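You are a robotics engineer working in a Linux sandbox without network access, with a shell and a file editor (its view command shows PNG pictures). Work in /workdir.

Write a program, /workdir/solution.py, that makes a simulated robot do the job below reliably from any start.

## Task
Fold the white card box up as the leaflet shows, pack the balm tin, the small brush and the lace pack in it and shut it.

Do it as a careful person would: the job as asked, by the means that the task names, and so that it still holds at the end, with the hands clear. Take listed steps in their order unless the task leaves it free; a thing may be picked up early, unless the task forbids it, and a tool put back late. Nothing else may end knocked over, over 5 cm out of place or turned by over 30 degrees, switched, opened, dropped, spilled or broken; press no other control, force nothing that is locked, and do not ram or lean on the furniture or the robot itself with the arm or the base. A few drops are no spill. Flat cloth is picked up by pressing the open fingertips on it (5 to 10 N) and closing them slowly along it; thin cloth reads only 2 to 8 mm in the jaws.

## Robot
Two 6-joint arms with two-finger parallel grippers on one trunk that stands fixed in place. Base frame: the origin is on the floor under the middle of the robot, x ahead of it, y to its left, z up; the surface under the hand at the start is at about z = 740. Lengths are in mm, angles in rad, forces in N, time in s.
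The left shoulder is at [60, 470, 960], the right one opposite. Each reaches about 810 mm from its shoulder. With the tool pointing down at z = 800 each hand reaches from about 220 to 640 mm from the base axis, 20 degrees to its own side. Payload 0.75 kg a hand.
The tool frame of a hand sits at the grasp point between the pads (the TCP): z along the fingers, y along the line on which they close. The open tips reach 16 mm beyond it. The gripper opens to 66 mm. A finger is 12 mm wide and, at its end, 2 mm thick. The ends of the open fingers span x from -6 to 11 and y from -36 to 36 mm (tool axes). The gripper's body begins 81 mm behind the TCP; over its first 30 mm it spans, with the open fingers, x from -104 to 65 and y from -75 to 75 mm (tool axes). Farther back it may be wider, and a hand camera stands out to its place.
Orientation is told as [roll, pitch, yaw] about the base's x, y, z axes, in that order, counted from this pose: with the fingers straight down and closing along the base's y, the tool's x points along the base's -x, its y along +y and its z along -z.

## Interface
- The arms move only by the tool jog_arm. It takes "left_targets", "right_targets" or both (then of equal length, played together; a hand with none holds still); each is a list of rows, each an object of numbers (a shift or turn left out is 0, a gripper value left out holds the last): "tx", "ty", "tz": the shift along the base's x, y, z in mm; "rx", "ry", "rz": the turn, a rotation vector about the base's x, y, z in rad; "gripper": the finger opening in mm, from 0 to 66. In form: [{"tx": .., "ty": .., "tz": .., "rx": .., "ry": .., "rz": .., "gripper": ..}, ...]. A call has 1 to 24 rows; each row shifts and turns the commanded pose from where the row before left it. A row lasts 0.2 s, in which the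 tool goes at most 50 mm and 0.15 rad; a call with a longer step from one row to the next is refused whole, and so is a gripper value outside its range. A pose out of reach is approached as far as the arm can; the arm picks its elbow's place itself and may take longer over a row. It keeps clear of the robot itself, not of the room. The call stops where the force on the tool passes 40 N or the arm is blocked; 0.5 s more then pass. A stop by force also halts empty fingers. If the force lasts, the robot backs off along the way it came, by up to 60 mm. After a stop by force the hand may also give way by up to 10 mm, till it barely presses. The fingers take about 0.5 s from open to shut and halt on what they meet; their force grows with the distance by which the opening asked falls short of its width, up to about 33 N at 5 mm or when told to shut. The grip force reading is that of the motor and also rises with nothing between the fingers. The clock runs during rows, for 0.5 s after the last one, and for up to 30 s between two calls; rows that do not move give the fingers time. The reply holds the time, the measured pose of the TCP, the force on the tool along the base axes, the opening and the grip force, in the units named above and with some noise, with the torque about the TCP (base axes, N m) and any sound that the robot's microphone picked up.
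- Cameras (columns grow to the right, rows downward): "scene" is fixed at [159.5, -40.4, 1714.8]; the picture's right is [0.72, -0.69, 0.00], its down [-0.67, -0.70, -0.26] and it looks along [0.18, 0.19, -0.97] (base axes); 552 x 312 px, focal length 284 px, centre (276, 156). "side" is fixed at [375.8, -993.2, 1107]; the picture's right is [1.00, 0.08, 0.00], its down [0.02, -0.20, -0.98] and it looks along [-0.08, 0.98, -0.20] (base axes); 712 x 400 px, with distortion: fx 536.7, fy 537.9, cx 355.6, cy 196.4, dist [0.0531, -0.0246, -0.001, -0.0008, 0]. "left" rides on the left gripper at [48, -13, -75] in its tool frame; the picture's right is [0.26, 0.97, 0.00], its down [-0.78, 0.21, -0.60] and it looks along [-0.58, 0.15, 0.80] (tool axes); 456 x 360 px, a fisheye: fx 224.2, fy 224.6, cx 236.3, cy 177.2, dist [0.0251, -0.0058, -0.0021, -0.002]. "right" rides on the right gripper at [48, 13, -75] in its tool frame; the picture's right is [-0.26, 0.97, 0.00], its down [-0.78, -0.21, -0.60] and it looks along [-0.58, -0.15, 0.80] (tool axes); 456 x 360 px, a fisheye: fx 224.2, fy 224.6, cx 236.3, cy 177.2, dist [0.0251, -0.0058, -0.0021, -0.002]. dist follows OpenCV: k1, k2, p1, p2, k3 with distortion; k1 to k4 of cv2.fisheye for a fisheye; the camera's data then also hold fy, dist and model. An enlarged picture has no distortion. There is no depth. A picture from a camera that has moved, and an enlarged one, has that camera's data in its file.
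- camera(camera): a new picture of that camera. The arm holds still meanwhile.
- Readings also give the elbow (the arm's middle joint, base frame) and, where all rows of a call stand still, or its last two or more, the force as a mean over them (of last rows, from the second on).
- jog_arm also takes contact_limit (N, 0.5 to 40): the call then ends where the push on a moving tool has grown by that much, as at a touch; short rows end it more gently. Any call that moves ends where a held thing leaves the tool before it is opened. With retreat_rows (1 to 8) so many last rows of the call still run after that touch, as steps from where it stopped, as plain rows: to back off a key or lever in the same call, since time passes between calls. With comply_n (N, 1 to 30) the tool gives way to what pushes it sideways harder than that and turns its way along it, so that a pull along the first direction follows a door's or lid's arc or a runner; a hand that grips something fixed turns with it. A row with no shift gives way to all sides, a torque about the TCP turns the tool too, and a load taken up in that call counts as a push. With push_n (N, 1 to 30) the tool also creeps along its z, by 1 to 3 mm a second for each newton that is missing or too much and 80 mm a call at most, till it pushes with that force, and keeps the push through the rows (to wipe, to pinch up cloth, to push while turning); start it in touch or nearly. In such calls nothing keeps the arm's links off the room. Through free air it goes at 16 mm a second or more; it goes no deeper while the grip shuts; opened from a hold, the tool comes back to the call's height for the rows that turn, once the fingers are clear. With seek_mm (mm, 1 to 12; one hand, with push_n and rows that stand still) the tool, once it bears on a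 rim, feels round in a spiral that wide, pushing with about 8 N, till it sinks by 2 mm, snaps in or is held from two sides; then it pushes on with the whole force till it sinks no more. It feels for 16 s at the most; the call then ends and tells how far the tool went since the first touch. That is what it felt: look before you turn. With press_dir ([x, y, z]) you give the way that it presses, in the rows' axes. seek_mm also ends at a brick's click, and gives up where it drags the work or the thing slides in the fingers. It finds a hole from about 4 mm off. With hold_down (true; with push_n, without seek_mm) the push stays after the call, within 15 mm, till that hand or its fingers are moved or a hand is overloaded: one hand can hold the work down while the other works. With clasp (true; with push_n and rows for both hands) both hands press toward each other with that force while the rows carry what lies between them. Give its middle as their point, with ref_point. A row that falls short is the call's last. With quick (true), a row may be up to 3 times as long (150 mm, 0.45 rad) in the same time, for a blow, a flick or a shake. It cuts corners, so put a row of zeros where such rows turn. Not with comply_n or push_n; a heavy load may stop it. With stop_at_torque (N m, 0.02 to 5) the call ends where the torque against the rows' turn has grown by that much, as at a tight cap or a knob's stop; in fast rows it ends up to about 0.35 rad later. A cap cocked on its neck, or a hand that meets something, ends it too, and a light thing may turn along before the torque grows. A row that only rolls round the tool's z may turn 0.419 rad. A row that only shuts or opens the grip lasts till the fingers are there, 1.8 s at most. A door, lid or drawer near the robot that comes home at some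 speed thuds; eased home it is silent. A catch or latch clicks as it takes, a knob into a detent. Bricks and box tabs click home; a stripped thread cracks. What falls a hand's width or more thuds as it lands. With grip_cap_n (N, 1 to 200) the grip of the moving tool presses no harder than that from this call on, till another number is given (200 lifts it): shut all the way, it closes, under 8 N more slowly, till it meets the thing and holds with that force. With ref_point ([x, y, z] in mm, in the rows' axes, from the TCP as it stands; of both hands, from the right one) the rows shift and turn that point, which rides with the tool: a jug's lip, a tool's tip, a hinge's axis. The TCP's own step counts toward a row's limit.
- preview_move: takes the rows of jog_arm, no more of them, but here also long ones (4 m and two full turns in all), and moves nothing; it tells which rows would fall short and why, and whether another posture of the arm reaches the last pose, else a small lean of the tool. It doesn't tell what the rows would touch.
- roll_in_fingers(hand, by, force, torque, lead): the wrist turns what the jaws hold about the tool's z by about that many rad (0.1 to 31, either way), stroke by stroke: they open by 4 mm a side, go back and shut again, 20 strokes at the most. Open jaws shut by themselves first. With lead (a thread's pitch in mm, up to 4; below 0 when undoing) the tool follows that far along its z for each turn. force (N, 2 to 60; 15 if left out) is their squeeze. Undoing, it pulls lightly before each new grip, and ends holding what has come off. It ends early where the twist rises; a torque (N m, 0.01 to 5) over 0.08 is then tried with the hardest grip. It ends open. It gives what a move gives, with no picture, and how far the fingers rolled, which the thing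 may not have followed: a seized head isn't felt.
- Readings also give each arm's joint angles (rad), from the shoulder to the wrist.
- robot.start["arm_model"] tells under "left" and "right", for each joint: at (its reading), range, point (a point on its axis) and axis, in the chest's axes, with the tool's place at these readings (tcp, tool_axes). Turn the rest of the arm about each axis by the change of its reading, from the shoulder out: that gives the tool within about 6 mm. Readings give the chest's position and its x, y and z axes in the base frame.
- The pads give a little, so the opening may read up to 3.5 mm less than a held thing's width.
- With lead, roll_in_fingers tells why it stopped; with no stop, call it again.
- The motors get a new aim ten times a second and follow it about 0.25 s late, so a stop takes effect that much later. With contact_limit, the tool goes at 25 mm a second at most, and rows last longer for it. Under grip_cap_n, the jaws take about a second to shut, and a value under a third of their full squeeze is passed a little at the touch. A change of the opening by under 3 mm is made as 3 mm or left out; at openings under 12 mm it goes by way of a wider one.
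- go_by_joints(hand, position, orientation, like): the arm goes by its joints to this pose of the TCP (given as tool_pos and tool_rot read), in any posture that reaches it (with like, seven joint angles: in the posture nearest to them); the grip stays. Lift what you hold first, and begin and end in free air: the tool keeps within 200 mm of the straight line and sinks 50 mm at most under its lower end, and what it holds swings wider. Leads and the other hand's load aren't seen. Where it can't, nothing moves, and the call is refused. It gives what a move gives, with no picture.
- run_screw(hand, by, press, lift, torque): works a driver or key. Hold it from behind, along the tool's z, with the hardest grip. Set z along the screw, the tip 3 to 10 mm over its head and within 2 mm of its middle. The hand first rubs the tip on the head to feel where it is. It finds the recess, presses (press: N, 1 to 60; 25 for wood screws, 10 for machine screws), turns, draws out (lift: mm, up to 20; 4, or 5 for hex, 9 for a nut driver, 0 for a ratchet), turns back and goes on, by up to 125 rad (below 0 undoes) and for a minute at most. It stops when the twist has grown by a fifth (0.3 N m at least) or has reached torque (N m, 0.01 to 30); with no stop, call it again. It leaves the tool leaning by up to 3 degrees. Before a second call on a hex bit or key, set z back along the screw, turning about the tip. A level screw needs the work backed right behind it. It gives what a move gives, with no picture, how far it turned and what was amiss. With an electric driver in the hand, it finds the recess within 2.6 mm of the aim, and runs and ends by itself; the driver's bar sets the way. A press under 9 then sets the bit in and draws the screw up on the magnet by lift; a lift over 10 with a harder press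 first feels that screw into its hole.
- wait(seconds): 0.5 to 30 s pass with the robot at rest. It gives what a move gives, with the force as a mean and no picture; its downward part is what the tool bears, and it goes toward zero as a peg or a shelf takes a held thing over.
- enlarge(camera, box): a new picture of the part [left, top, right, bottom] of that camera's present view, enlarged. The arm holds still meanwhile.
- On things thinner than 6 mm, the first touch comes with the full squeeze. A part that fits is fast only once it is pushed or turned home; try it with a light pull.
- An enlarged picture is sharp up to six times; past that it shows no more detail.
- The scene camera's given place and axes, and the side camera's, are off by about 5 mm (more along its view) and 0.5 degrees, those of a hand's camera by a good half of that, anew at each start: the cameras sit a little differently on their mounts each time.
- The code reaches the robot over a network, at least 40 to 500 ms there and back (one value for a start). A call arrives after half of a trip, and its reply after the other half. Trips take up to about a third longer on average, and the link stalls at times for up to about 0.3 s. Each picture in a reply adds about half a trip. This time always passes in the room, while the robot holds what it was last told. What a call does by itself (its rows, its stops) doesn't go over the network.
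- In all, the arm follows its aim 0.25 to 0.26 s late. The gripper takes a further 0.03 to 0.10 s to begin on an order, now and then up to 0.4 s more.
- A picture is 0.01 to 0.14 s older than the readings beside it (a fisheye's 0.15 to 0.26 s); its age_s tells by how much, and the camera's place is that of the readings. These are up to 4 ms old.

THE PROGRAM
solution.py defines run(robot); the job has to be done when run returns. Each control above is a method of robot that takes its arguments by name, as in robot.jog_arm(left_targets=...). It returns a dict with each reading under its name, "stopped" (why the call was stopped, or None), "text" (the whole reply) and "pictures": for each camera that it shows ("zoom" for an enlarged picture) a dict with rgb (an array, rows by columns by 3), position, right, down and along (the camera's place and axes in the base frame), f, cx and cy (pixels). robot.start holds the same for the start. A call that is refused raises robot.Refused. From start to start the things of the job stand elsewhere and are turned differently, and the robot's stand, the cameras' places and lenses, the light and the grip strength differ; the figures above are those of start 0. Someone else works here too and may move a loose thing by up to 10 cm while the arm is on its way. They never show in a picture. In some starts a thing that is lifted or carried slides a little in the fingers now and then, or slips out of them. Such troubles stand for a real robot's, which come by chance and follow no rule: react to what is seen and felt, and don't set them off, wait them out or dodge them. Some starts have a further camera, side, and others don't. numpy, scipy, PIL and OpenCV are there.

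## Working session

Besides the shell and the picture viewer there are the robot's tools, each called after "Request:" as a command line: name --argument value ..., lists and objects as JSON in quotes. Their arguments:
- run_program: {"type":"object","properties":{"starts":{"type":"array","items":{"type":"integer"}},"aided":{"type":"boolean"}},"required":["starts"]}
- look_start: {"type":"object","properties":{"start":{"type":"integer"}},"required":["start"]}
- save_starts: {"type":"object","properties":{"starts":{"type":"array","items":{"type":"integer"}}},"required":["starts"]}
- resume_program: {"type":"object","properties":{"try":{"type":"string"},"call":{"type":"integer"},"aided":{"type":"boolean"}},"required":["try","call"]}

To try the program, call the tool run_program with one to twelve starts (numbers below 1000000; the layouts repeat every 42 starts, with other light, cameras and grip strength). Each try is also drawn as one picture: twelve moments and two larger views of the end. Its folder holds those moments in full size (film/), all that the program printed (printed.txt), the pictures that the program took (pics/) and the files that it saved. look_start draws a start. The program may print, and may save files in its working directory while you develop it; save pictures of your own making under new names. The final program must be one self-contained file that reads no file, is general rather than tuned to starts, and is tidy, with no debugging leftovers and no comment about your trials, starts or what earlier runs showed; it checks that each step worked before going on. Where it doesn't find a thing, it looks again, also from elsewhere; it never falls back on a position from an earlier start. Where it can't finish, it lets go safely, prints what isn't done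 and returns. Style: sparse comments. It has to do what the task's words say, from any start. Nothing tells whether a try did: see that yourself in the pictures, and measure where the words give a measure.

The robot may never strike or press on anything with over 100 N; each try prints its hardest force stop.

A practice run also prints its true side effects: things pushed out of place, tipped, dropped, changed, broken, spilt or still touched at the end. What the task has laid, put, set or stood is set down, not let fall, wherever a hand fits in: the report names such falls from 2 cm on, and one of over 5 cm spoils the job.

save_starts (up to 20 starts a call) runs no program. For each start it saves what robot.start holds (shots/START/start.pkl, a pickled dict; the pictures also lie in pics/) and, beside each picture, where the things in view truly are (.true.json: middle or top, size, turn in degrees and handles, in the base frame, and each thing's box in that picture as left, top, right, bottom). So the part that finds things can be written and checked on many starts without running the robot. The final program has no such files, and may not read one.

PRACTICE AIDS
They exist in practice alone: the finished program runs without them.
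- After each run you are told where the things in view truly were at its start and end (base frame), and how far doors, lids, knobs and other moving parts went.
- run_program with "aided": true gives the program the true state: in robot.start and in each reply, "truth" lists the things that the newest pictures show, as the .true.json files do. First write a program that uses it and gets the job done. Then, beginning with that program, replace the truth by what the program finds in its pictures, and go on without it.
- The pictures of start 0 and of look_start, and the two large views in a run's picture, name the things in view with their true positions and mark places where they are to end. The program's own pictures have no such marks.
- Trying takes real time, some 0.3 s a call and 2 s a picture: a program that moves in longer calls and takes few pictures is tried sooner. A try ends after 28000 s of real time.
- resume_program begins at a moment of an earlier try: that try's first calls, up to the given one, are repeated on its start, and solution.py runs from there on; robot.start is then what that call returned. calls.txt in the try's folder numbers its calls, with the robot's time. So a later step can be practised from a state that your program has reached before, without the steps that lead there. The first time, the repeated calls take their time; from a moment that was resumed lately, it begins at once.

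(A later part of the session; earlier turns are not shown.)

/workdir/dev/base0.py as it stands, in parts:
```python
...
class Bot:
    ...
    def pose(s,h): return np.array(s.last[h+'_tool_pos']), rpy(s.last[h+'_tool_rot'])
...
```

Request:
run_program --starts '[9]' --aided true

```text
start 9: the program ran to its end; ended at 46 s after 47 calls; force stops 0; side effects: none; picture: runs/004_start9/film.png
truly, at the start (base frame, mm): white card box middle [471.0, 230.0, 741.0], turned 15.0 degrees; balm tin middle [405.0, -40.0, 750.0], turned 173.0 degrees; white card box inside top [471.0, 232.0, 743.0], turned 15.0 degrees; small brush middle [304.0, 63.0, 750.0], turned -100.0 degrees; lace pack middle [547.0, -58.0, 749.0], turned -156.0 degrees; white card box back wall middle [447.0, 323.0, 741.0], turned to -0.0 degrees (shut 90.0, open 0.0); white card box left back ear middle [335.0, 293.0, 741.0], turned to 0.0 degrees (shut 90.0, open 0.0); white card box left side middle [359.0, 200.0, 741.0], turned to 0.0 degrees (shut 90.0, open 0.0); white card box lid middle [423.0, 411.0, 741.0], turned to -0.0 degrees (shut 90.0, open 0.0); white card box left lid wing middle [321.0, 387.0, 741.0], turned to 0.0 degrees (shut 90.0, open 0.0); white card box right back ear middle [559.0, 352.0, 741.0], turned to 0.0 degrees (shut 90.0, open 0.0); white card box front wall middle [496.0, 137.0, 741.0], turned to -0.0 degrees (shut 90.0, open 0.0); white card box left front ear middle [384.0, 106.0, 741.0], turned to -0.0 degrees (shut 90.0, open 0.0); white card box right side middle [584.0, 260.0, 741.0], turned to 0.0 degrees (shut 90.0, open 0.0); white card box right lid wing middle [525.0, 441.0, 741.0], turned to 0.0 degrees (shut 90.0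, open 0.0); white card box wall top middle [503.0, 110.0, 741.0], turned to -0.0 degrees (shut 90.0, open 0.0)
truly, at the end (base frame, mm): white card box middle [471.0, 230.0, 741.0], turned 15.0 degrees; balm tin middle [405.0, -40.0, 750.0], turned 173.0 degrees; white card box inside top [471.0, 232.0, 743.0], turned 15.0 degrees; small brush middle [304.0, 63.0, 750.0], turned -100.0 degrees; lace pack middle [547.0, -58.0, 749.0], turned -156.0 degrees; white card box left lid wing middle [321.0, 387.0, 741.0], turned to 0.0 degrees (shut 90.0, open 0.0); white card box left back ear middle [335.0, 293.0, 741.0], turned to 0.0 degrees (shut 90.0, open 0.0); white card box lid middle [423.0, 411.0, 741.0], turned to -0.0 degrees (shut 90.0, open 0.0); white card box back wall middle [447.0, 323.0, 741.0], turned to -0.0 degrees (shut 90.0, open 0.0); white card box left side middle [359.0, 200.0, 741.0], turned to 0.0 degrees (shut 90.0, open 0.0); white card box lid flap middle [401.0, 495.0, 741.0], turned to 0.0 degrees (shut 90.0, open 0.0); white cream jar middle [395.0, -355.0, 760.0], turned -90.0 degrees; brown cream jar middle [320.0, -355.0, 760.0], turned -90.0 degrees; white card box right lid wing middle [525.0, 441.0, 741.0], turned to 0.0 degrees (shut 90.0, open 0.0); black cream jar middle [470.0, -355.0, 760.0], turned -90.0 degrees; white card box right back ear middle [559.0, 352.0, 741.0], turned to 0.0 degrees (shut 90.0, open 0.0)
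truly, parts that move: white card box back wall turns from 90 (shut) to 0 (open) degrees: -0 at the start, -0 to -0 on the way, -0 at the end; white card box left back ear turns from 90 (shut) to 0 (open) degrees: 0 at the start, 0 to 0 on the way, 0 at the end; white card box left side turns from 90 (shut) to 0 (open) degrees: 0 at the start, 0 to 0 on the way, 0 at the end; white card box lid turns from 90 (shut) to 0 (open) degrees: -0 at the start, -0 to -0 on the way, -0 at the end; white card box left lid wing turns from 90 (shut) to 0 (open) degrees: 0 at the start, 0 to 0 on the way, 0 at the end; white card box right back ear turns from 90 (shut) to 0 (open) degrees: 0 at the start, 0 to 0 on the way, 0 at the end; white card box front wall turns from 90 (shut) to 0 (open) degrees: -0 at the start, -0 to -0 on the way, -0 at the end; white card box left front ear turns from 90 (shut) to 0 (open) degrees: -0 at the start, -0 to -0 on the way, -0 at the end
w', 'right_tool_pos', 'right_tool_rot', 'right_ft_force', 'right_mean force', 'right_wrist_torque', 'right_width', 'right_grasp_force', 'right_joint angles', 'right_elbow', "left joints allow a turn about the tool's z of", 'chest position', 'chest axes', 'truth', 'pictures']) 0.6476502418518066
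[403.1 285.4 997.7]
right hand would fall short: row 1 (row 1: joint 2 at its end (1 is at the shoulder); short by 212.0 mm and 0.0 rad; no clear posture reaches the last pose from here)
left t 3.5 err [ 2.21 -0.31  4.5 ] [-0.4  -0.63 -0.  ] F [1.4, -1.2, 3.0] None
left t 4.4 err [ 0.01 -0.21 -0.6 ] [-0.11 -0.11  0.11] F [1.0, -0.2, 2.5] None
left t 5.3 err [-0.19 -0.01 -1.6 ] [-0.    0.11  0.06] F [0.0, 0.9, 0.2] None
left t 7.2 err [-5.31  1.42 -1.6 ] [ 0.47  0.32 -0.22] F [-8.5, 3.5, 0.4] None
left t 8.2 err [-0.21  0.22 -0.6 ] [0.1  0.38 0.07] F [-8.9, 3.7, 0.5] None
left t 9.1 err [-0.01  0.12 -0.5 ] [0.1  0.38 0.07] F [-4.6, 2.6, 1.1] None
left t 12.7 err [-0.85 -1.7   2.1 ] [-0.23 -0.11 -0.52] F [-5.6, 3.7, 2.4] None
left t 13.7 err [ 1.15 -0.3  -2.1 ] [-0.   -0.11 -0.29] F [-7.6, 6.7, 1.2] None
left t 16.1 err [ 3.77  3.98 -1.3 ] [-0.    0.52  0.57] F [6.9, -2.7, -1.7] None
left t 17.1 err [ 0.17 -0.62  0.5 ] [-0.23 -0.17  0.11] F [6.7, -2.1, -1.4] None
left t 19.6 err [-4.74  0.42  1.8 ] [ 0.11 -0.46 -0.29] F [-9.6, 7.1, 0.9] None
left t 20.6 err [-0.74 -1.68 -1.2 ] [ 0.29 -0.23 -0.29] F [-11.5, 7.7, 1.7] None
left t 23.0 err [ 1.07  1.3  -3.7 ] [-0.12  1.03  0.4 ] F [8.3, -1.9, -3.8] None
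left t 24.0 err [ 0.07  0.3  -1.1 ] [-0.29  0.29  0.29] F [8.9, -0.8, -4.2] None
left t 27.7 err [3.28 2.89 1.9 ] [ 3.04  0.67 -0.71] F [-12.3, 9.2, 2.3] None
left t 28.6 err [ -3.72   1.59 -14.4 ] [1.03 0.92 0.31] F [15.7, -12.9, -4.0] None
left t 30.9 err [ 0.88 -2.51  3.5 ] [   1.1     1.   -136.27] F [-8.0, 7.4, 1.4] None
left t 31.8 err [ 1.38 -3.21  4.1 ] [   1.1    1.  -136.1] F [-13.0, 11.5, 1.8] None
left t 33.1 err [  40.4 -148.   -56. ] [   1.03    0.97 -135.93] F [-1.5, 1.3, 2.0] None
left t 34.1 err [  40.1 -146.2  -59.2] [   0.8     1.35 -135.76] F [7.4, -7.1, -0.4] None
left t 36.3 err [ 2.4 -0.9 -2. ] [-0.29  1.89  0.47] F [9.3, -5.5, -1.2] None
left t 37.3 err [-0.9  0.8  0.2] [-0.11  0.23  0.01] F [10.2, -4.6, -2.8] None
left t 40.7 err [ 1.37  0.31 10.5 ] [-1.61  1.6   0.25] F [2.6, -2.8, 1.8] None
left t 41.7 err [-0.23 -1.49  3.  ] [-0.29  0.12 -0.17] F [1.8, 0.3, 2.1] None
left t 45.1 err [-0.8  0.1 -9.2] [ 0.4   1.03 -0.29] F [0.1, -0.6, -4.4] None
```

```bash
cd /workdir; head -c 2500 runs/004_start9/printed.txt; ls runs/004_start9 runs/004_start9/pics | head -30; cat > dev/mont.py <<'E'
import sys,cv2,numpy as np,glob
def mont(ims,cols,out='/tmp/m.png',scale=1.0):
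    h=max(i.shape[0] for i in ims); w=max(i.shape[1] for i in ims)
    P=[np.pad(i,((0,h-i.shape[0]),(0,w-i.shape[1]),(0,0))) for i in ims]
    while len(P)%cols: P.append(np.zeros_like(P[0]))
    M=np.vstack([np.hstack(P[r:r+cols]) for r in range(0,len(P),cols)])
    if scale!=1: M=cv2.resize(M,None,fx=scale,fy=scale,interpolation=cv2.INTER_AREA if scale<1 else cv2.INTER_CUBIC)
    cv2.imwrite(out,M)
if __name__=='__main__':
    cols=int(sys.argv[1]); sc=float(sys.argv[2]); ims=[]
    for f in sys.argv[3:]:
        i=cv2.imread(f); cv2.putText(i,f.split('/')[-1][:-4],(3,14),0,0.5,(0,255,255),1); ims.append(i)
    mont(ims,cols,scale=sc)
E
python3 dev/mont.py 4 1 $(ls runs/004_start9/pics/*.png | tail -n +5 | head -16)
```

```text
t: 0.9
left_tool_pos: [403.1, 285.4, 997.7]
left_tool_rot: [0.009, 0.01, -0.002]
left_ft_force: [0.6, 1.0, 0.9]
left_mean force: [0.6, -0.17, -0.23]
left_wrist_torque: [-0.07, -0.01, -0.02]
left_width: 66.0
left_grasp_force: 0.0
left_joint angles: [0.496, 0.127, 0.0, 1.621, -0.002, 1.408, 0.494]
left_elbow: [144.9, 424.0, 1249.9]
right_tool_pos: [375.2, -644.3, 937.1]
right_tool_rot: [0.018, 0.023, -0.004]
right_ft_force: [0.2, -0.8, -0.8]
right_mean force: [0.43, -0.06, -0.19]
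right_wrist_torque: [-0.05, 0.05, 0.02]
right_width: 66.0
right_grasp_force: 0.0
right_joint angles: [-0.508, 0.099, 0.0, 1.868, 0.003, 1.204, -0.506]
right_elbow: [138.0, -513.1, 1252.8]
left joints allow a turn about the tool's z of: [3.491, -2.443]
chest position: [0.2, -0.2, 960.1]
chest axes: [[1.0, 0.0, 0.0], [0.0, 1.0, 0.0], [0.0, 0.0, 1.0]]
dict_keys(['stopped', 'text', 't', 'left_tool_pos', 'left_tool_rot', 'left_ft_force', 'left_mean force', 'left_wrist_torque', 'left_width', 'left_grasp_force', 'left_joint angles', 'left_elbow', 'right_tool_pos', 'right_tool_rot', 'right_ft_force', 'right_mean force', 'right_wrist_torque', 'right_width', 'right_grasp_force', 'right_joint angles', 'right_elbow', "left joints allow a turn about the tool's z of", 'chest position', 'chest axes', 'truth', 'pictures']) 0.6476502418518066
[403.1 285.4 997.7]
right hand would fall short: row 1 (row 1: joint 2 at its end (1 is at the shoulder); short by 212.0 mm and 0.0 rad; no clear posture reaches the last pose from here)
left t 3.5 err [ 2.21 -0.31  4.5 ] [-0.4  -0.63 -0.  ] F [1.4, -1.2, 3.0] None
left t 4.4 err [ 0.01 -0.21 -0.6 ] [-0.11 -0.11  0.11] F [1.0, -0.2, 2.5] None
left t 5.3 err [-0.19 -0.01 -1.6 ] [-0.    0.11  0.06] F [0.0, 0.9, 0.2] None
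left t 7.2 err [-5.31  1.42 -1.6 ] [ 0.47  0.32 -0.22] F [-8.5, 3.5, 0.4] None
left t 8.2 err [-0.21  0.22 -0.6 ] [0.1  0.38 0.07] F [-8.9, 3.7, 0.5] None
left t 9.1 err [-0.01  0.12 -0.5 ] [0.1  0.38 0.07] F [-4.6, 2.6, 1.1] None
left t 12.7 err [-0.85 -1.7   2.1 ] [-0.23 -0.11 -0.52] F [-5.6, 3.7, 2.4] None
left t 13.7 err [ 1.15 -0.3  -2.1 ] [-0.   -0.11 -0.29] F [-7.6, 6.7, 1.2] None
left t 16.1 err [ 3.77  3.98 -1.3 ] [-0.    0.52  0.57] F [6.9, -2.7, -1.7] None
left t 17.1 err [ 0.17 -0.62  0.5 ] [-0.23 -0.17  0.11] F [6.7, -2.1, -1.4] None
left t 19.6 err [-4.74  0.42  1.8 ] [ 0.11 -0.46 -0.29] F [-9.6, 7.1, 0.9] None
left t 20.6 err [-0.74 -1.68 -1.2 ] [ 0.29 -0.23 -0.29] F [-11.5, 7.7, 1.7] None
left t 23.0 err [ 1.07  1.3  -3.7 ] [-0.12runs/004_start9:
calls.txt
film
film.png
log.pkl
pics
printed.txt
solution.py

runs/004_start9/pics:
000_left.json
000_left.png
000_right.json
000_right.png
000_scene.json
000_scene.png
000_side.json
000_side.png
008_left.json
008_left.png
012_left.json
012_left.png
013_zoom.json
013_zoom.png
014_zoom.json
014_zoom.png
015_zoom.json
015_zoom.png
017_zoom.json
017_zoom.png
```

View /tmp/m.png

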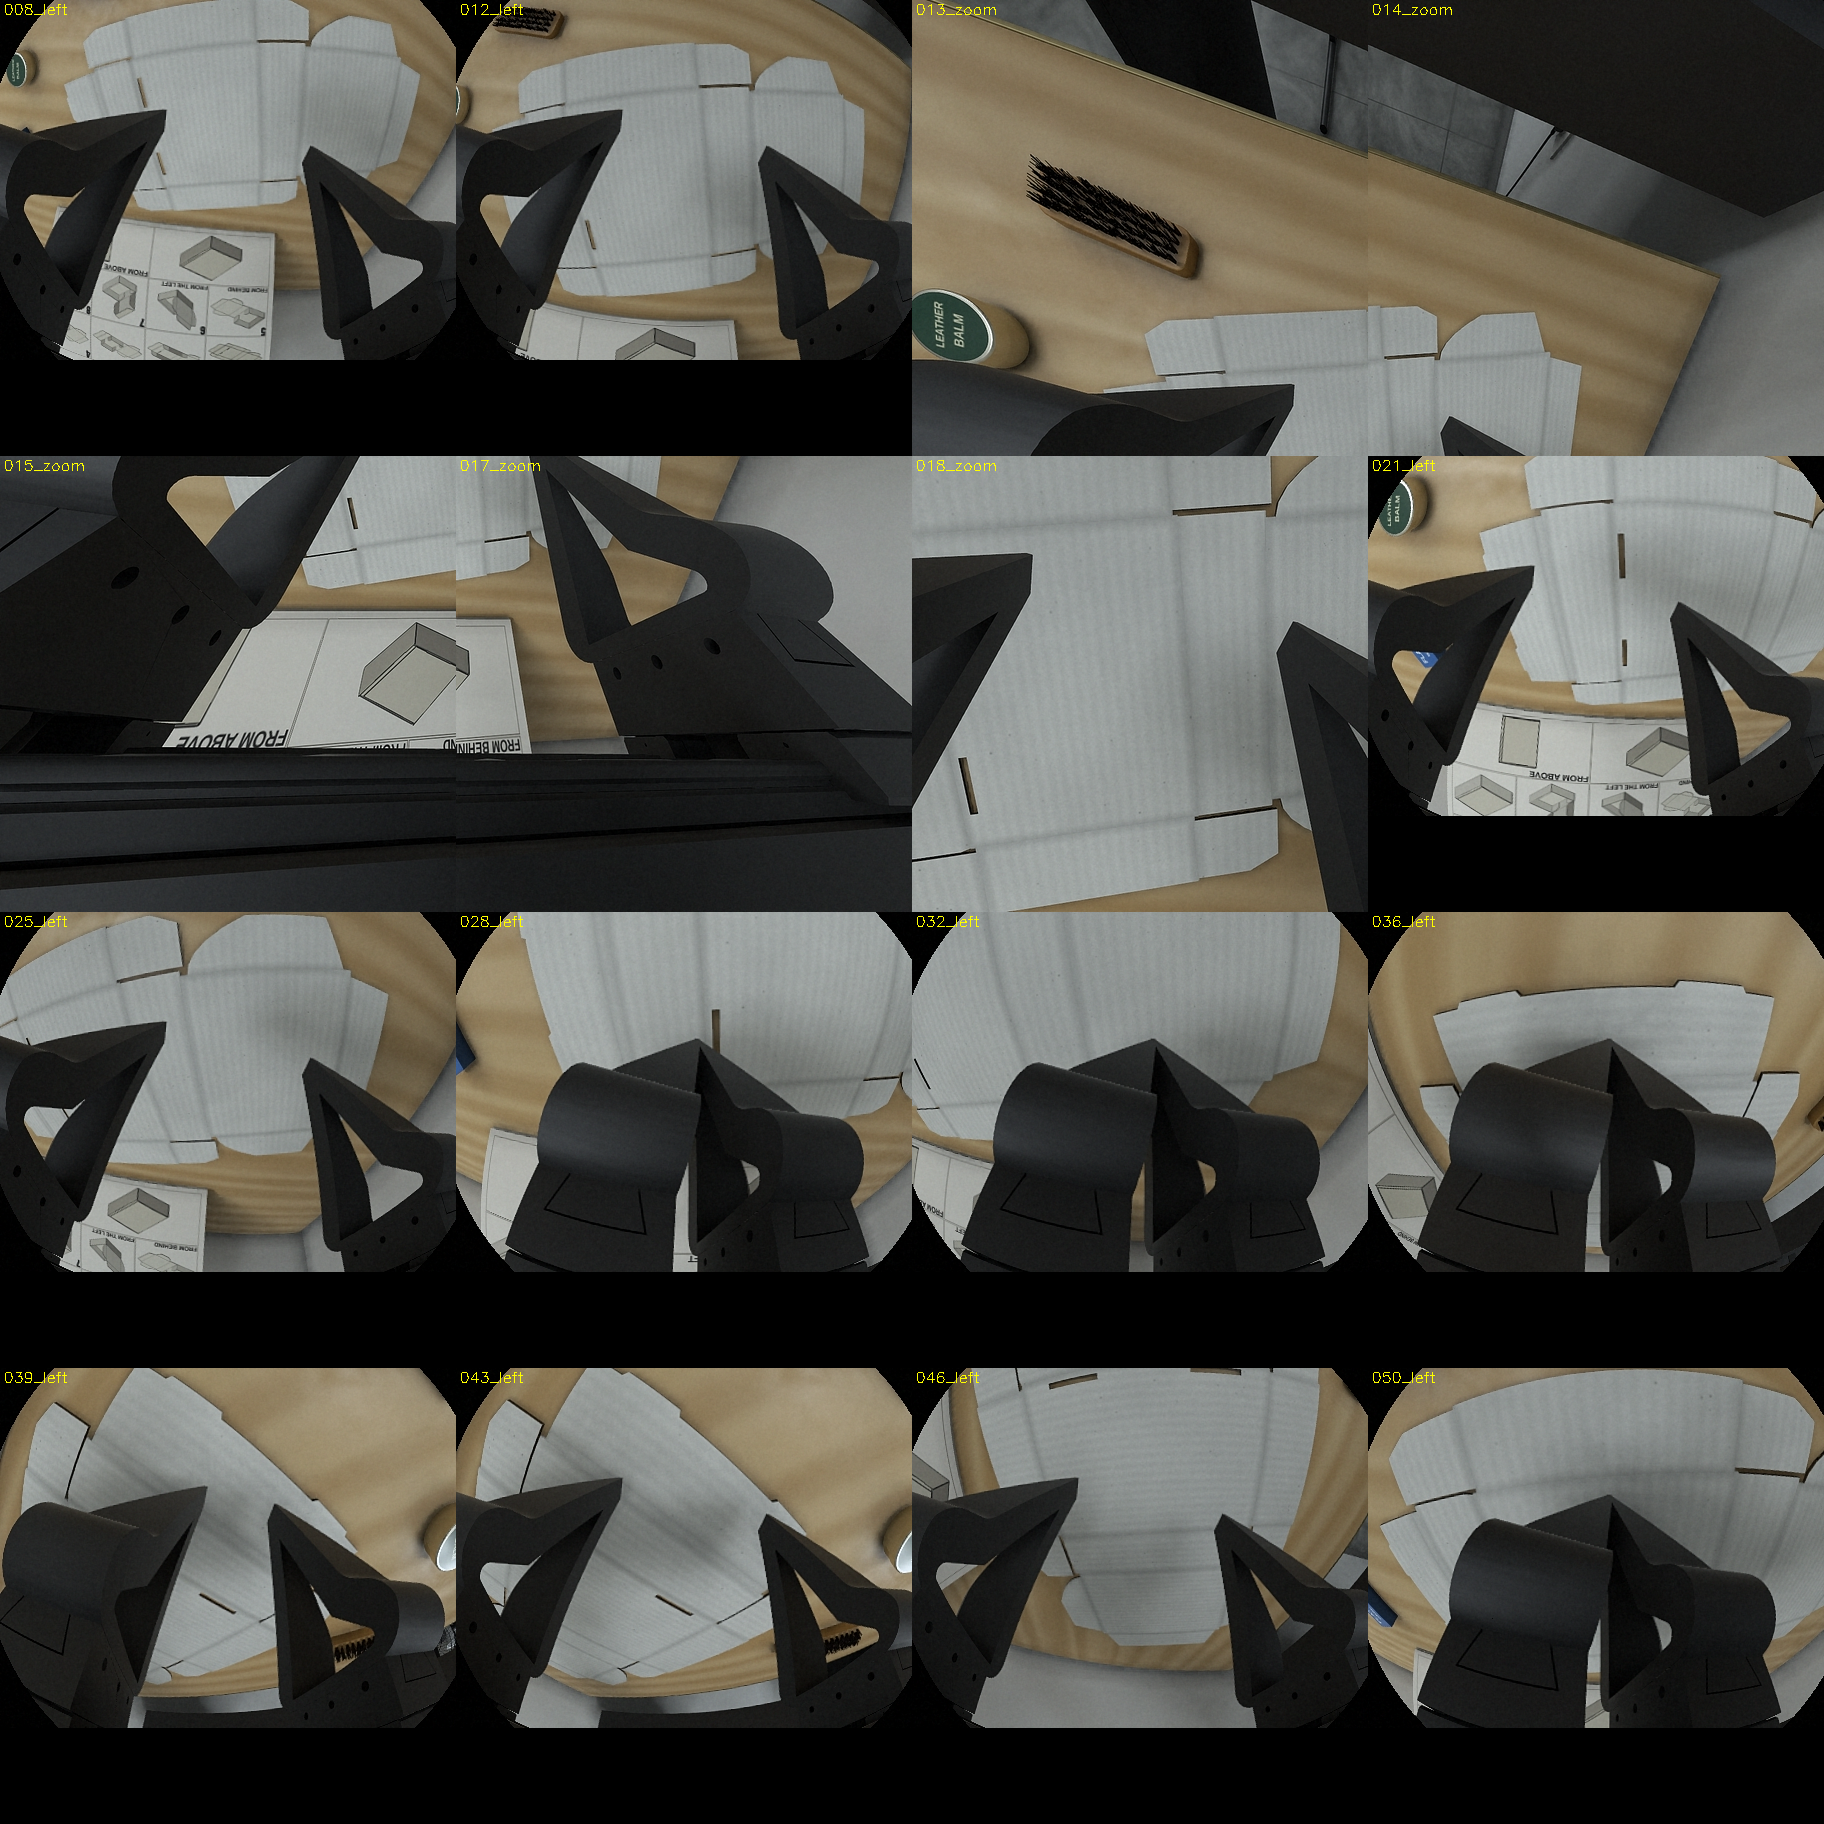

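```bash
cd /workdir/dev; cat > rect.py <<'E'
import cv2,json,numpy as np
def proj(c,P):
    d=P-np.array(c['position']); X=d@np.array(c['right']);Y=d@np.array(c['down']);Z=d@np.array(c['along'])
    return c['f']*X/Z+c['cx'],c['f']*Y/Z+c['cy']
a=np.radians(9.0); S=3.4
ys,xs=np.meshgrid(np.arange(310,-190,-1/S),np.arange(150,-150,-1/S))
P=np.stack([316+xs*np.cos(a)-ys*np.sin(a),292+xs*np.sin(a)+ys*np.cos(a),0*xs+743],-1)
out=None
for k in (6,7,8):
    c=json.load(open(f'../runs/003_start3/pics/00{k}_zoom.json')); im=cv2.imread(f'../runs/003_start3/pics/00{k}_zoom.png')
    u,v=proj(c,P); r=cv2.remap(im,(u-.5).astype('f'),(v-.5).astype('f'),cv2.INTER_CUBIC)
    m=(u>2)&(v>2)&(u<550)&(v<310)
    if out is None: out=r
    out[m]=r[m]
out=cv2.convertScaleAbs(out,alpha=1.5)
for y in range(-180,310,20):
    X=int((310-y)*S); cv2.line(out,(X,0),(X,12),(0,0,255)); cv2.putText(out,str(y),(X-12,24),0,.4,(0,255,255))
for x in range(-140,150,20):
    Y=int((150-x)*S); cv2.line(out,(0,Y),(12,Y),(0,0,255)); cv2.putText(out,str(x),(14,Y+4),0,.4,(0,255,255))
cv2.imwrite('/tmp/m.png',out)
E
python3 rect.py
```

```text
(no output)
```

View /tmp/m.png

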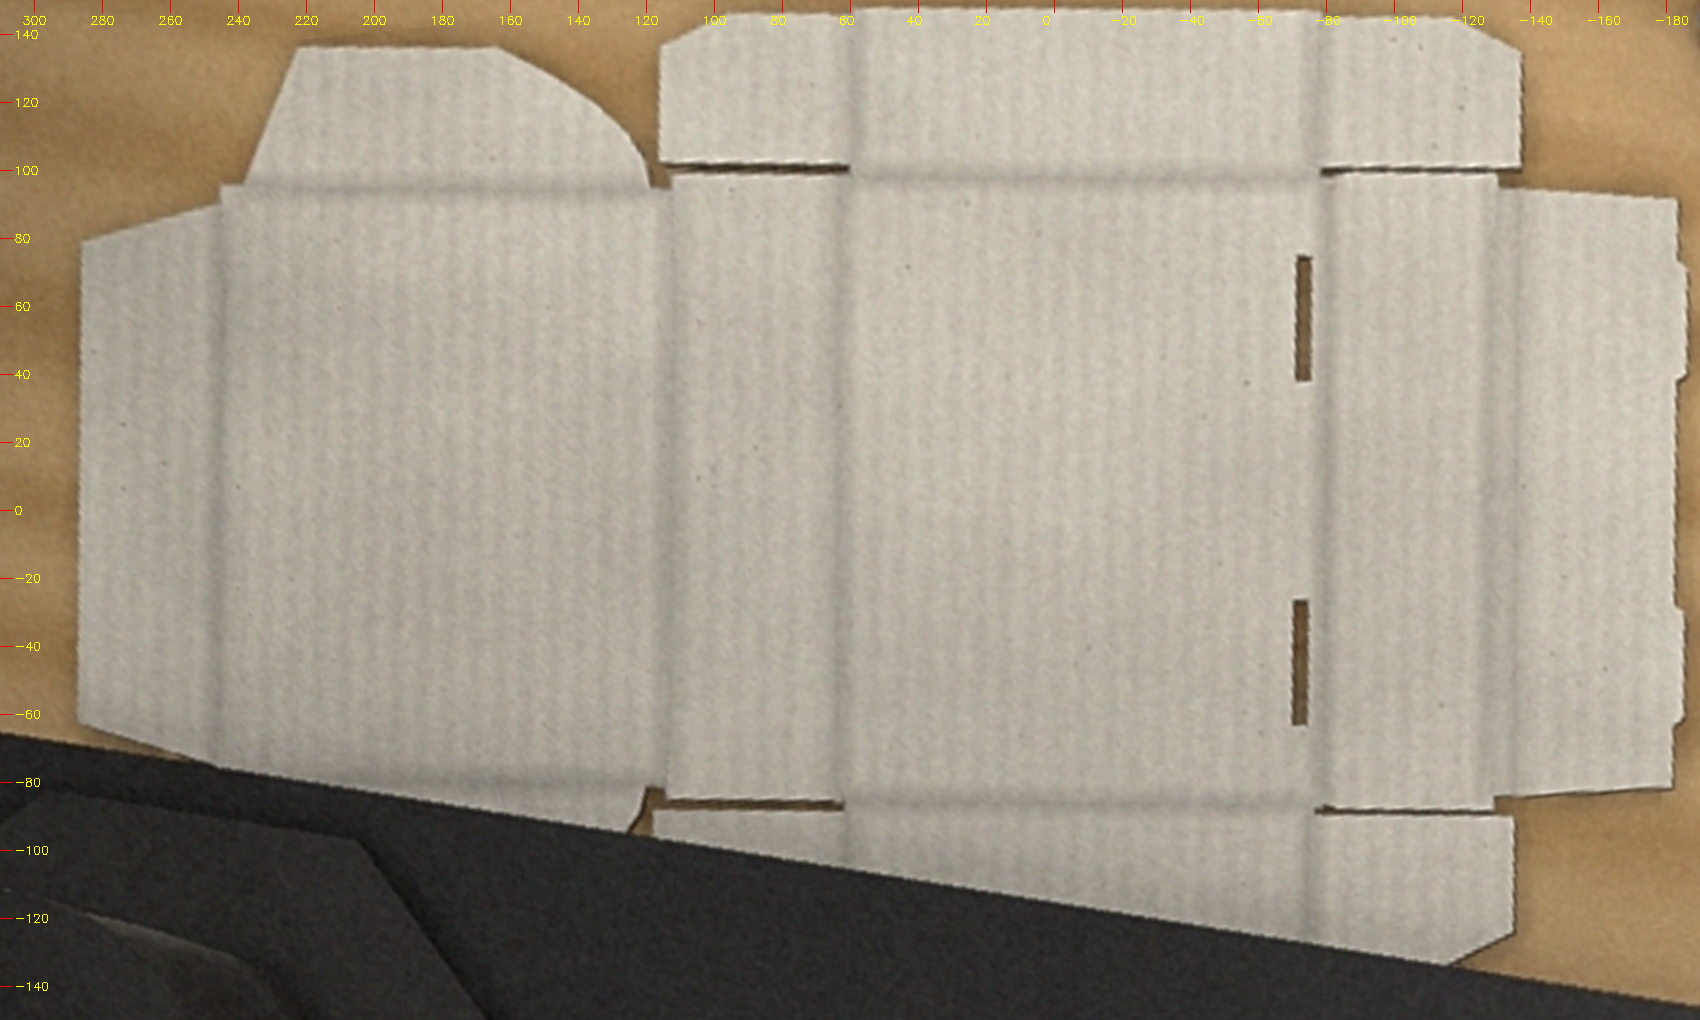

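```bash
cd /workdir/dev; cat > p10_core.py <<'E'
import numpy as np
import cv2
from scipy.spatial.transform import Rotation

TABLE = 740.0
DOWN = np.diag([-1.0, 1.0, -1.0])
EX, EY, EZ = np.eye(3)


def vec(*a):
    return np.array(a, float)


def unit(v):
    return v / np.linalg.norm(v)


def rot(v):
    return Rotation.from_rotvec(v).as_matrix()


def turn(axis, deg):
    return rot(np.radians(deg) * np.asarray(axis, float))


def log_rot(R):
    return Rotation.from_matrix(R).as_rotvec()


def frame(R=np.eye(3), p=(0, 0, 0)):
    T = np.eye(4)
    T[:3, :3], T[:3, 3] = R, p
    return T


def about(R, p):
    return frame(R, p - R @ p)


def apply(T, P):
    return np.asarray(P, float) @ T[:3, :3].T + T[:3, 3]


inv = np.linalg.inv


def yaw_of(T):
    return np.degrees(np.arctan2(T[1, 0], T[0, 0]))


E
cat > p20_blank.py <<'E'
# The blank in its own frame: origin in the middle of the floor panel, lid toward +y, z up.
HALF = 1.5


def mirrored(half):
    return half + [(-x, y) for x, y in half[::-1]]


def blank_panels():
    """name: (parent, point on the crease, crease axis, outline)"""
    panels = {
        "floor": (None, (0, 0), (1, 0), mirrored([(91.5, -71.5), (91.5, 71.5)])),
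        "front": ("floor", (0, -71.5), (-1, 0), mirrored([(93.5, -120.5), (93.5, -71.5)])),
        "top": ("front", (0, -120.5), (-1, 0), mirrored([(89.5, -127.4), (89.5, -120.5)])),
        "inner": ("top", (0, -127.4), (-1, 0), mirrored(
            [(33, -175), (35, -177.7), (66.3, -177.7), (68.3, -175), (86.5, -175), (89.5, -127.4)])),
        "back": ("floor", (0, 71.5), (1, 0), mirrored([(92, 71.5), (92, 120.6)])),
        "lid": ("back", (0, 120.6), (1, 0), mirrored([(87.2, 120.6), (87.2, 253.6)])),
        "flap": ("lid", (0, 253.6), (1, 0), mirrored([(81.5, 253.6), (71, 294)])),
    }
    for tag, s in (("R", 1), ("L", -1)):
        def side(pts):
            return [(s * x, y) for x, y in pts[::s]]
        panels["side" + tag] = ("floor", (91.5 * s, 0), (0, -s),
                                side([(91.5, -68.2), (141, -68.2), (141, 68.2), (91.5, 68.2)]))
        panels["fear" + tag] = ("side" + tag, (0, -68.2), (-1, 0),
                                side([(95.3, -127.7), (129, -127.7), (139, -108), (139, -68.2), (95.3, -68.2)]))
        panels["bear" + tag] = ("side" + tag, (0, 68.2), (1, 0),
                                side([(95.3, 68.2), (139, 68.2), (139, 105.5), (129.5, 124), (95.3, 124)]))
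        panels["wing" + tag] = ("lid", (87.2 * s, 0), (0, -s),
                                side([(87.2, 127), (96, 128.7), (103.8, 133.7), (111.4, 142), (121.3, 156.7),
                                      (128.5, 172.4), (128.5, 231.2), (87.2, 246.6)]))
    return panels


PANELS = blank_panels()
NAMES = list(PANELS)
INDEX = {n: i for i, n in enumerate(NAMES)}
SLOTS = [[(s * x, y) for x, y in [(32, -67.3), (32, -62.8), (68.8, -62.8), (68.8, -67.3)][::s]] for s in (1, -1)]


def panel_frames(angles):
    """Flat blank coordinates to the box frame, for each panel."""
    out = {}
    for name, (parent, point, axis, _) in PANELS.items():
        out[name] = np.eye(4) if parent is None else \
            out[parent] @ about(turn((*axis, 0), angles.get(name, 0.0)), vec(*point, 0))
    return out


def carried_by(name):
    kids = [n for n in NAMES if PANELS[n][0] == name]
    return [INDEX[name]] + [i for k in kids for i in carried_by(k)]


def label_map():
    labels = np.full((1000, 600), 255, np.uint8)
    for i, outline in enumerate([PANELS[n][3] for n in NAMES]):
        cv2.fillPoly(labels, [np.round((np.array(outline) + (150, 190)) * 32).astype(np.int32)], i, shift=4)
    return labels


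LABELS = label_map()


def label_at(xy):
    ij = np.round((np.nan_to_num(xy[..., :2]) + (150, 190)).clip(-1, 600) * 2).astype(int)
    return LABELS[ij[..., 1].clip(0, 999), ij[..., 0].clip(0, 599)]


def edge_samples(step=3.5):
    """Points along the panels' edges: place, outward normal, panel, and the neighbour across a crease (or 255)."""
    rows = []
    for i, outline in [(INDEX[n], PANELS[n][3]) for n in NAMES] + [(0, s) for s in SLOTS]:
        pts = np.array(outline, float)
        for a, b in zip(pts, np.roll(pts, -1, 0)):
            length = np.linalg.norm(b - a)
            t = (b - a) / length
            count = int(round(length / step))
            for k in range(count):
                p, n = a + (k + 0.5) / count * (b - a), vec(t[1], -t[0])
                beyond = int(label_at(p + 1.1 * n))
                rows.append((*p, 0, *n, 0, i, 255 if beyond == i else beyond))
    rows = np.array(rows)
    return rows[:, :3], rows[:, 3:6], rows[:, 6].astype(int), rows[:, 7].astype(int)


EDGE_AT, EDGE_OUT, EDGE_PANEL, EDGE_NEXT = edge_samples()


def first_hit(frames, eye, points):
    """Along each ray from eye through a point: the share of that way to each panel (inf where it misses)."""
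    out = np.full((len(NAMES), len(points)), np.inf)
    for i, name in enumerate(NAMES):
        back = inv(frames[name])
        e, d = apply(back, eye), (points - eye) @ back[:3, :3].T
        t = (np.sign(e[2]) * HALF - e[2]) / np.where(abs(d[:, 2]) < 1e-9, 1e-9, d[:, 2])
        hit = (t > 0) & (label_at(e + t[:, None] * d) == i)
        out[i, hit] = t[hit]
    return out


E
cat > p30_view.py <<'E'
class View:
    """A picture with its camera."""

    def __init__(self, pic):
        self.rgb = np.asarray(pic["rgb"])
        self.h, self.w = self.rgb.shape[:2]
        axes = Rotation.from_matrix(np.array([pic["right"], pic["down"], pic["along"]], float).T).as_matrix()
        self.pose = frame(axes, pic["position"])
        self.focal = vec(pic["f"], pic.get("fy", pic["f"]))
        self.centre = vec(pic["cx"], pic["cy"]) - 0.5
        self.dist = np.asarray(pic["dist"], float) if pic.get("model") == "fisheye" else None

    def pixel(self, P):
        """Camera coordinates to pixels."""
        if self.dist is None:
            return P[..., :2] / np.maximum(P[..., 2:], 1.0) * self.focal + self.centre
        r = np.maximum(np.hypot(P[..., 0], P[..., 1]), 1e-9)
        a = np.arctan2(r, P[..., 2]).clip(0, 1.4)
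        bent = a * np.polyval([*self.dist[::-1], 1], a * a)
        return P[..., :2] * (bent / r)[..., None] * self.focal + self.centre

    def project(self, P):
        return self.pixel(apply(inv(self.pose), P))

    def ray(self, uv):
        """Pixels to directions in camera coordinates."""
        m = (np.asarray(uv, float) - self.centre) / self.focal
        if self.dist is None:
            return np.concatenate([m, np.ones_like(m[..., :1])], -1)
        bent = np.maximum(np.linalg.norm(m, axis=-1), 1e-9)
        a = bent
        for _ in range(5):
            a = bent / np.polyval([*self.dist[::-1], 1], a * a)
        return np.concatenate([m * (np.sin(a) / bent)[..., None], np.cos(a)[..., None]], -1)

    def on_plane(self, uv, z):
        d = self.ray(uv) @ self.pose[:3, :3].T
        return self.pose[:3, 3] + d * ((z - self.pose[2, 3]) / d[..., 2:])

    def inside(self, uv, margin=2):
        ok = (uv >= margin).all(-1) & (uv[..., 0] < self.w - 1 - margin) & (uv[..., 1] < self.h - 1 - margin)
        if self.dist is not None:
            ok &= np.linalg.norm(uv - self.centre, axis=-1) < 236 - margin
        return ok


def sample(image, uv):
    return cv2.remap(image, uv[..., 0].astype(np.float32), uv[..., 1].astype(np.float32), cv2.INTER_LINEAR,
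                     borderMode=cv2.BORDER_REPLICATE)


E
cat > d_col.py <<'E'
import pickle,numpy as np,cv2
from mont import mont
ims=[]
for i in [0,2,3,5,6,7,10,11]:
    s=pickle.load(open(f'../shots/{i}/start.pkl','rb'))
    im=s['pictures']['left']['rgb']; f=cv2.GaussianBlur(im.astype('f'),(0,0),.7)+4
    ch=np.log(f[...,0]/f[...,2]); 
    ims+= [im[:,:,::-1].copy(), cv2.applyColorMap(np.clip((ch+.2)*200,0,255).astype('u1'),cv2.COLORMAP_JET)]
mont(ims,4,scale=.9)
E
python3 d_col.py
```

```text
(no output)
```

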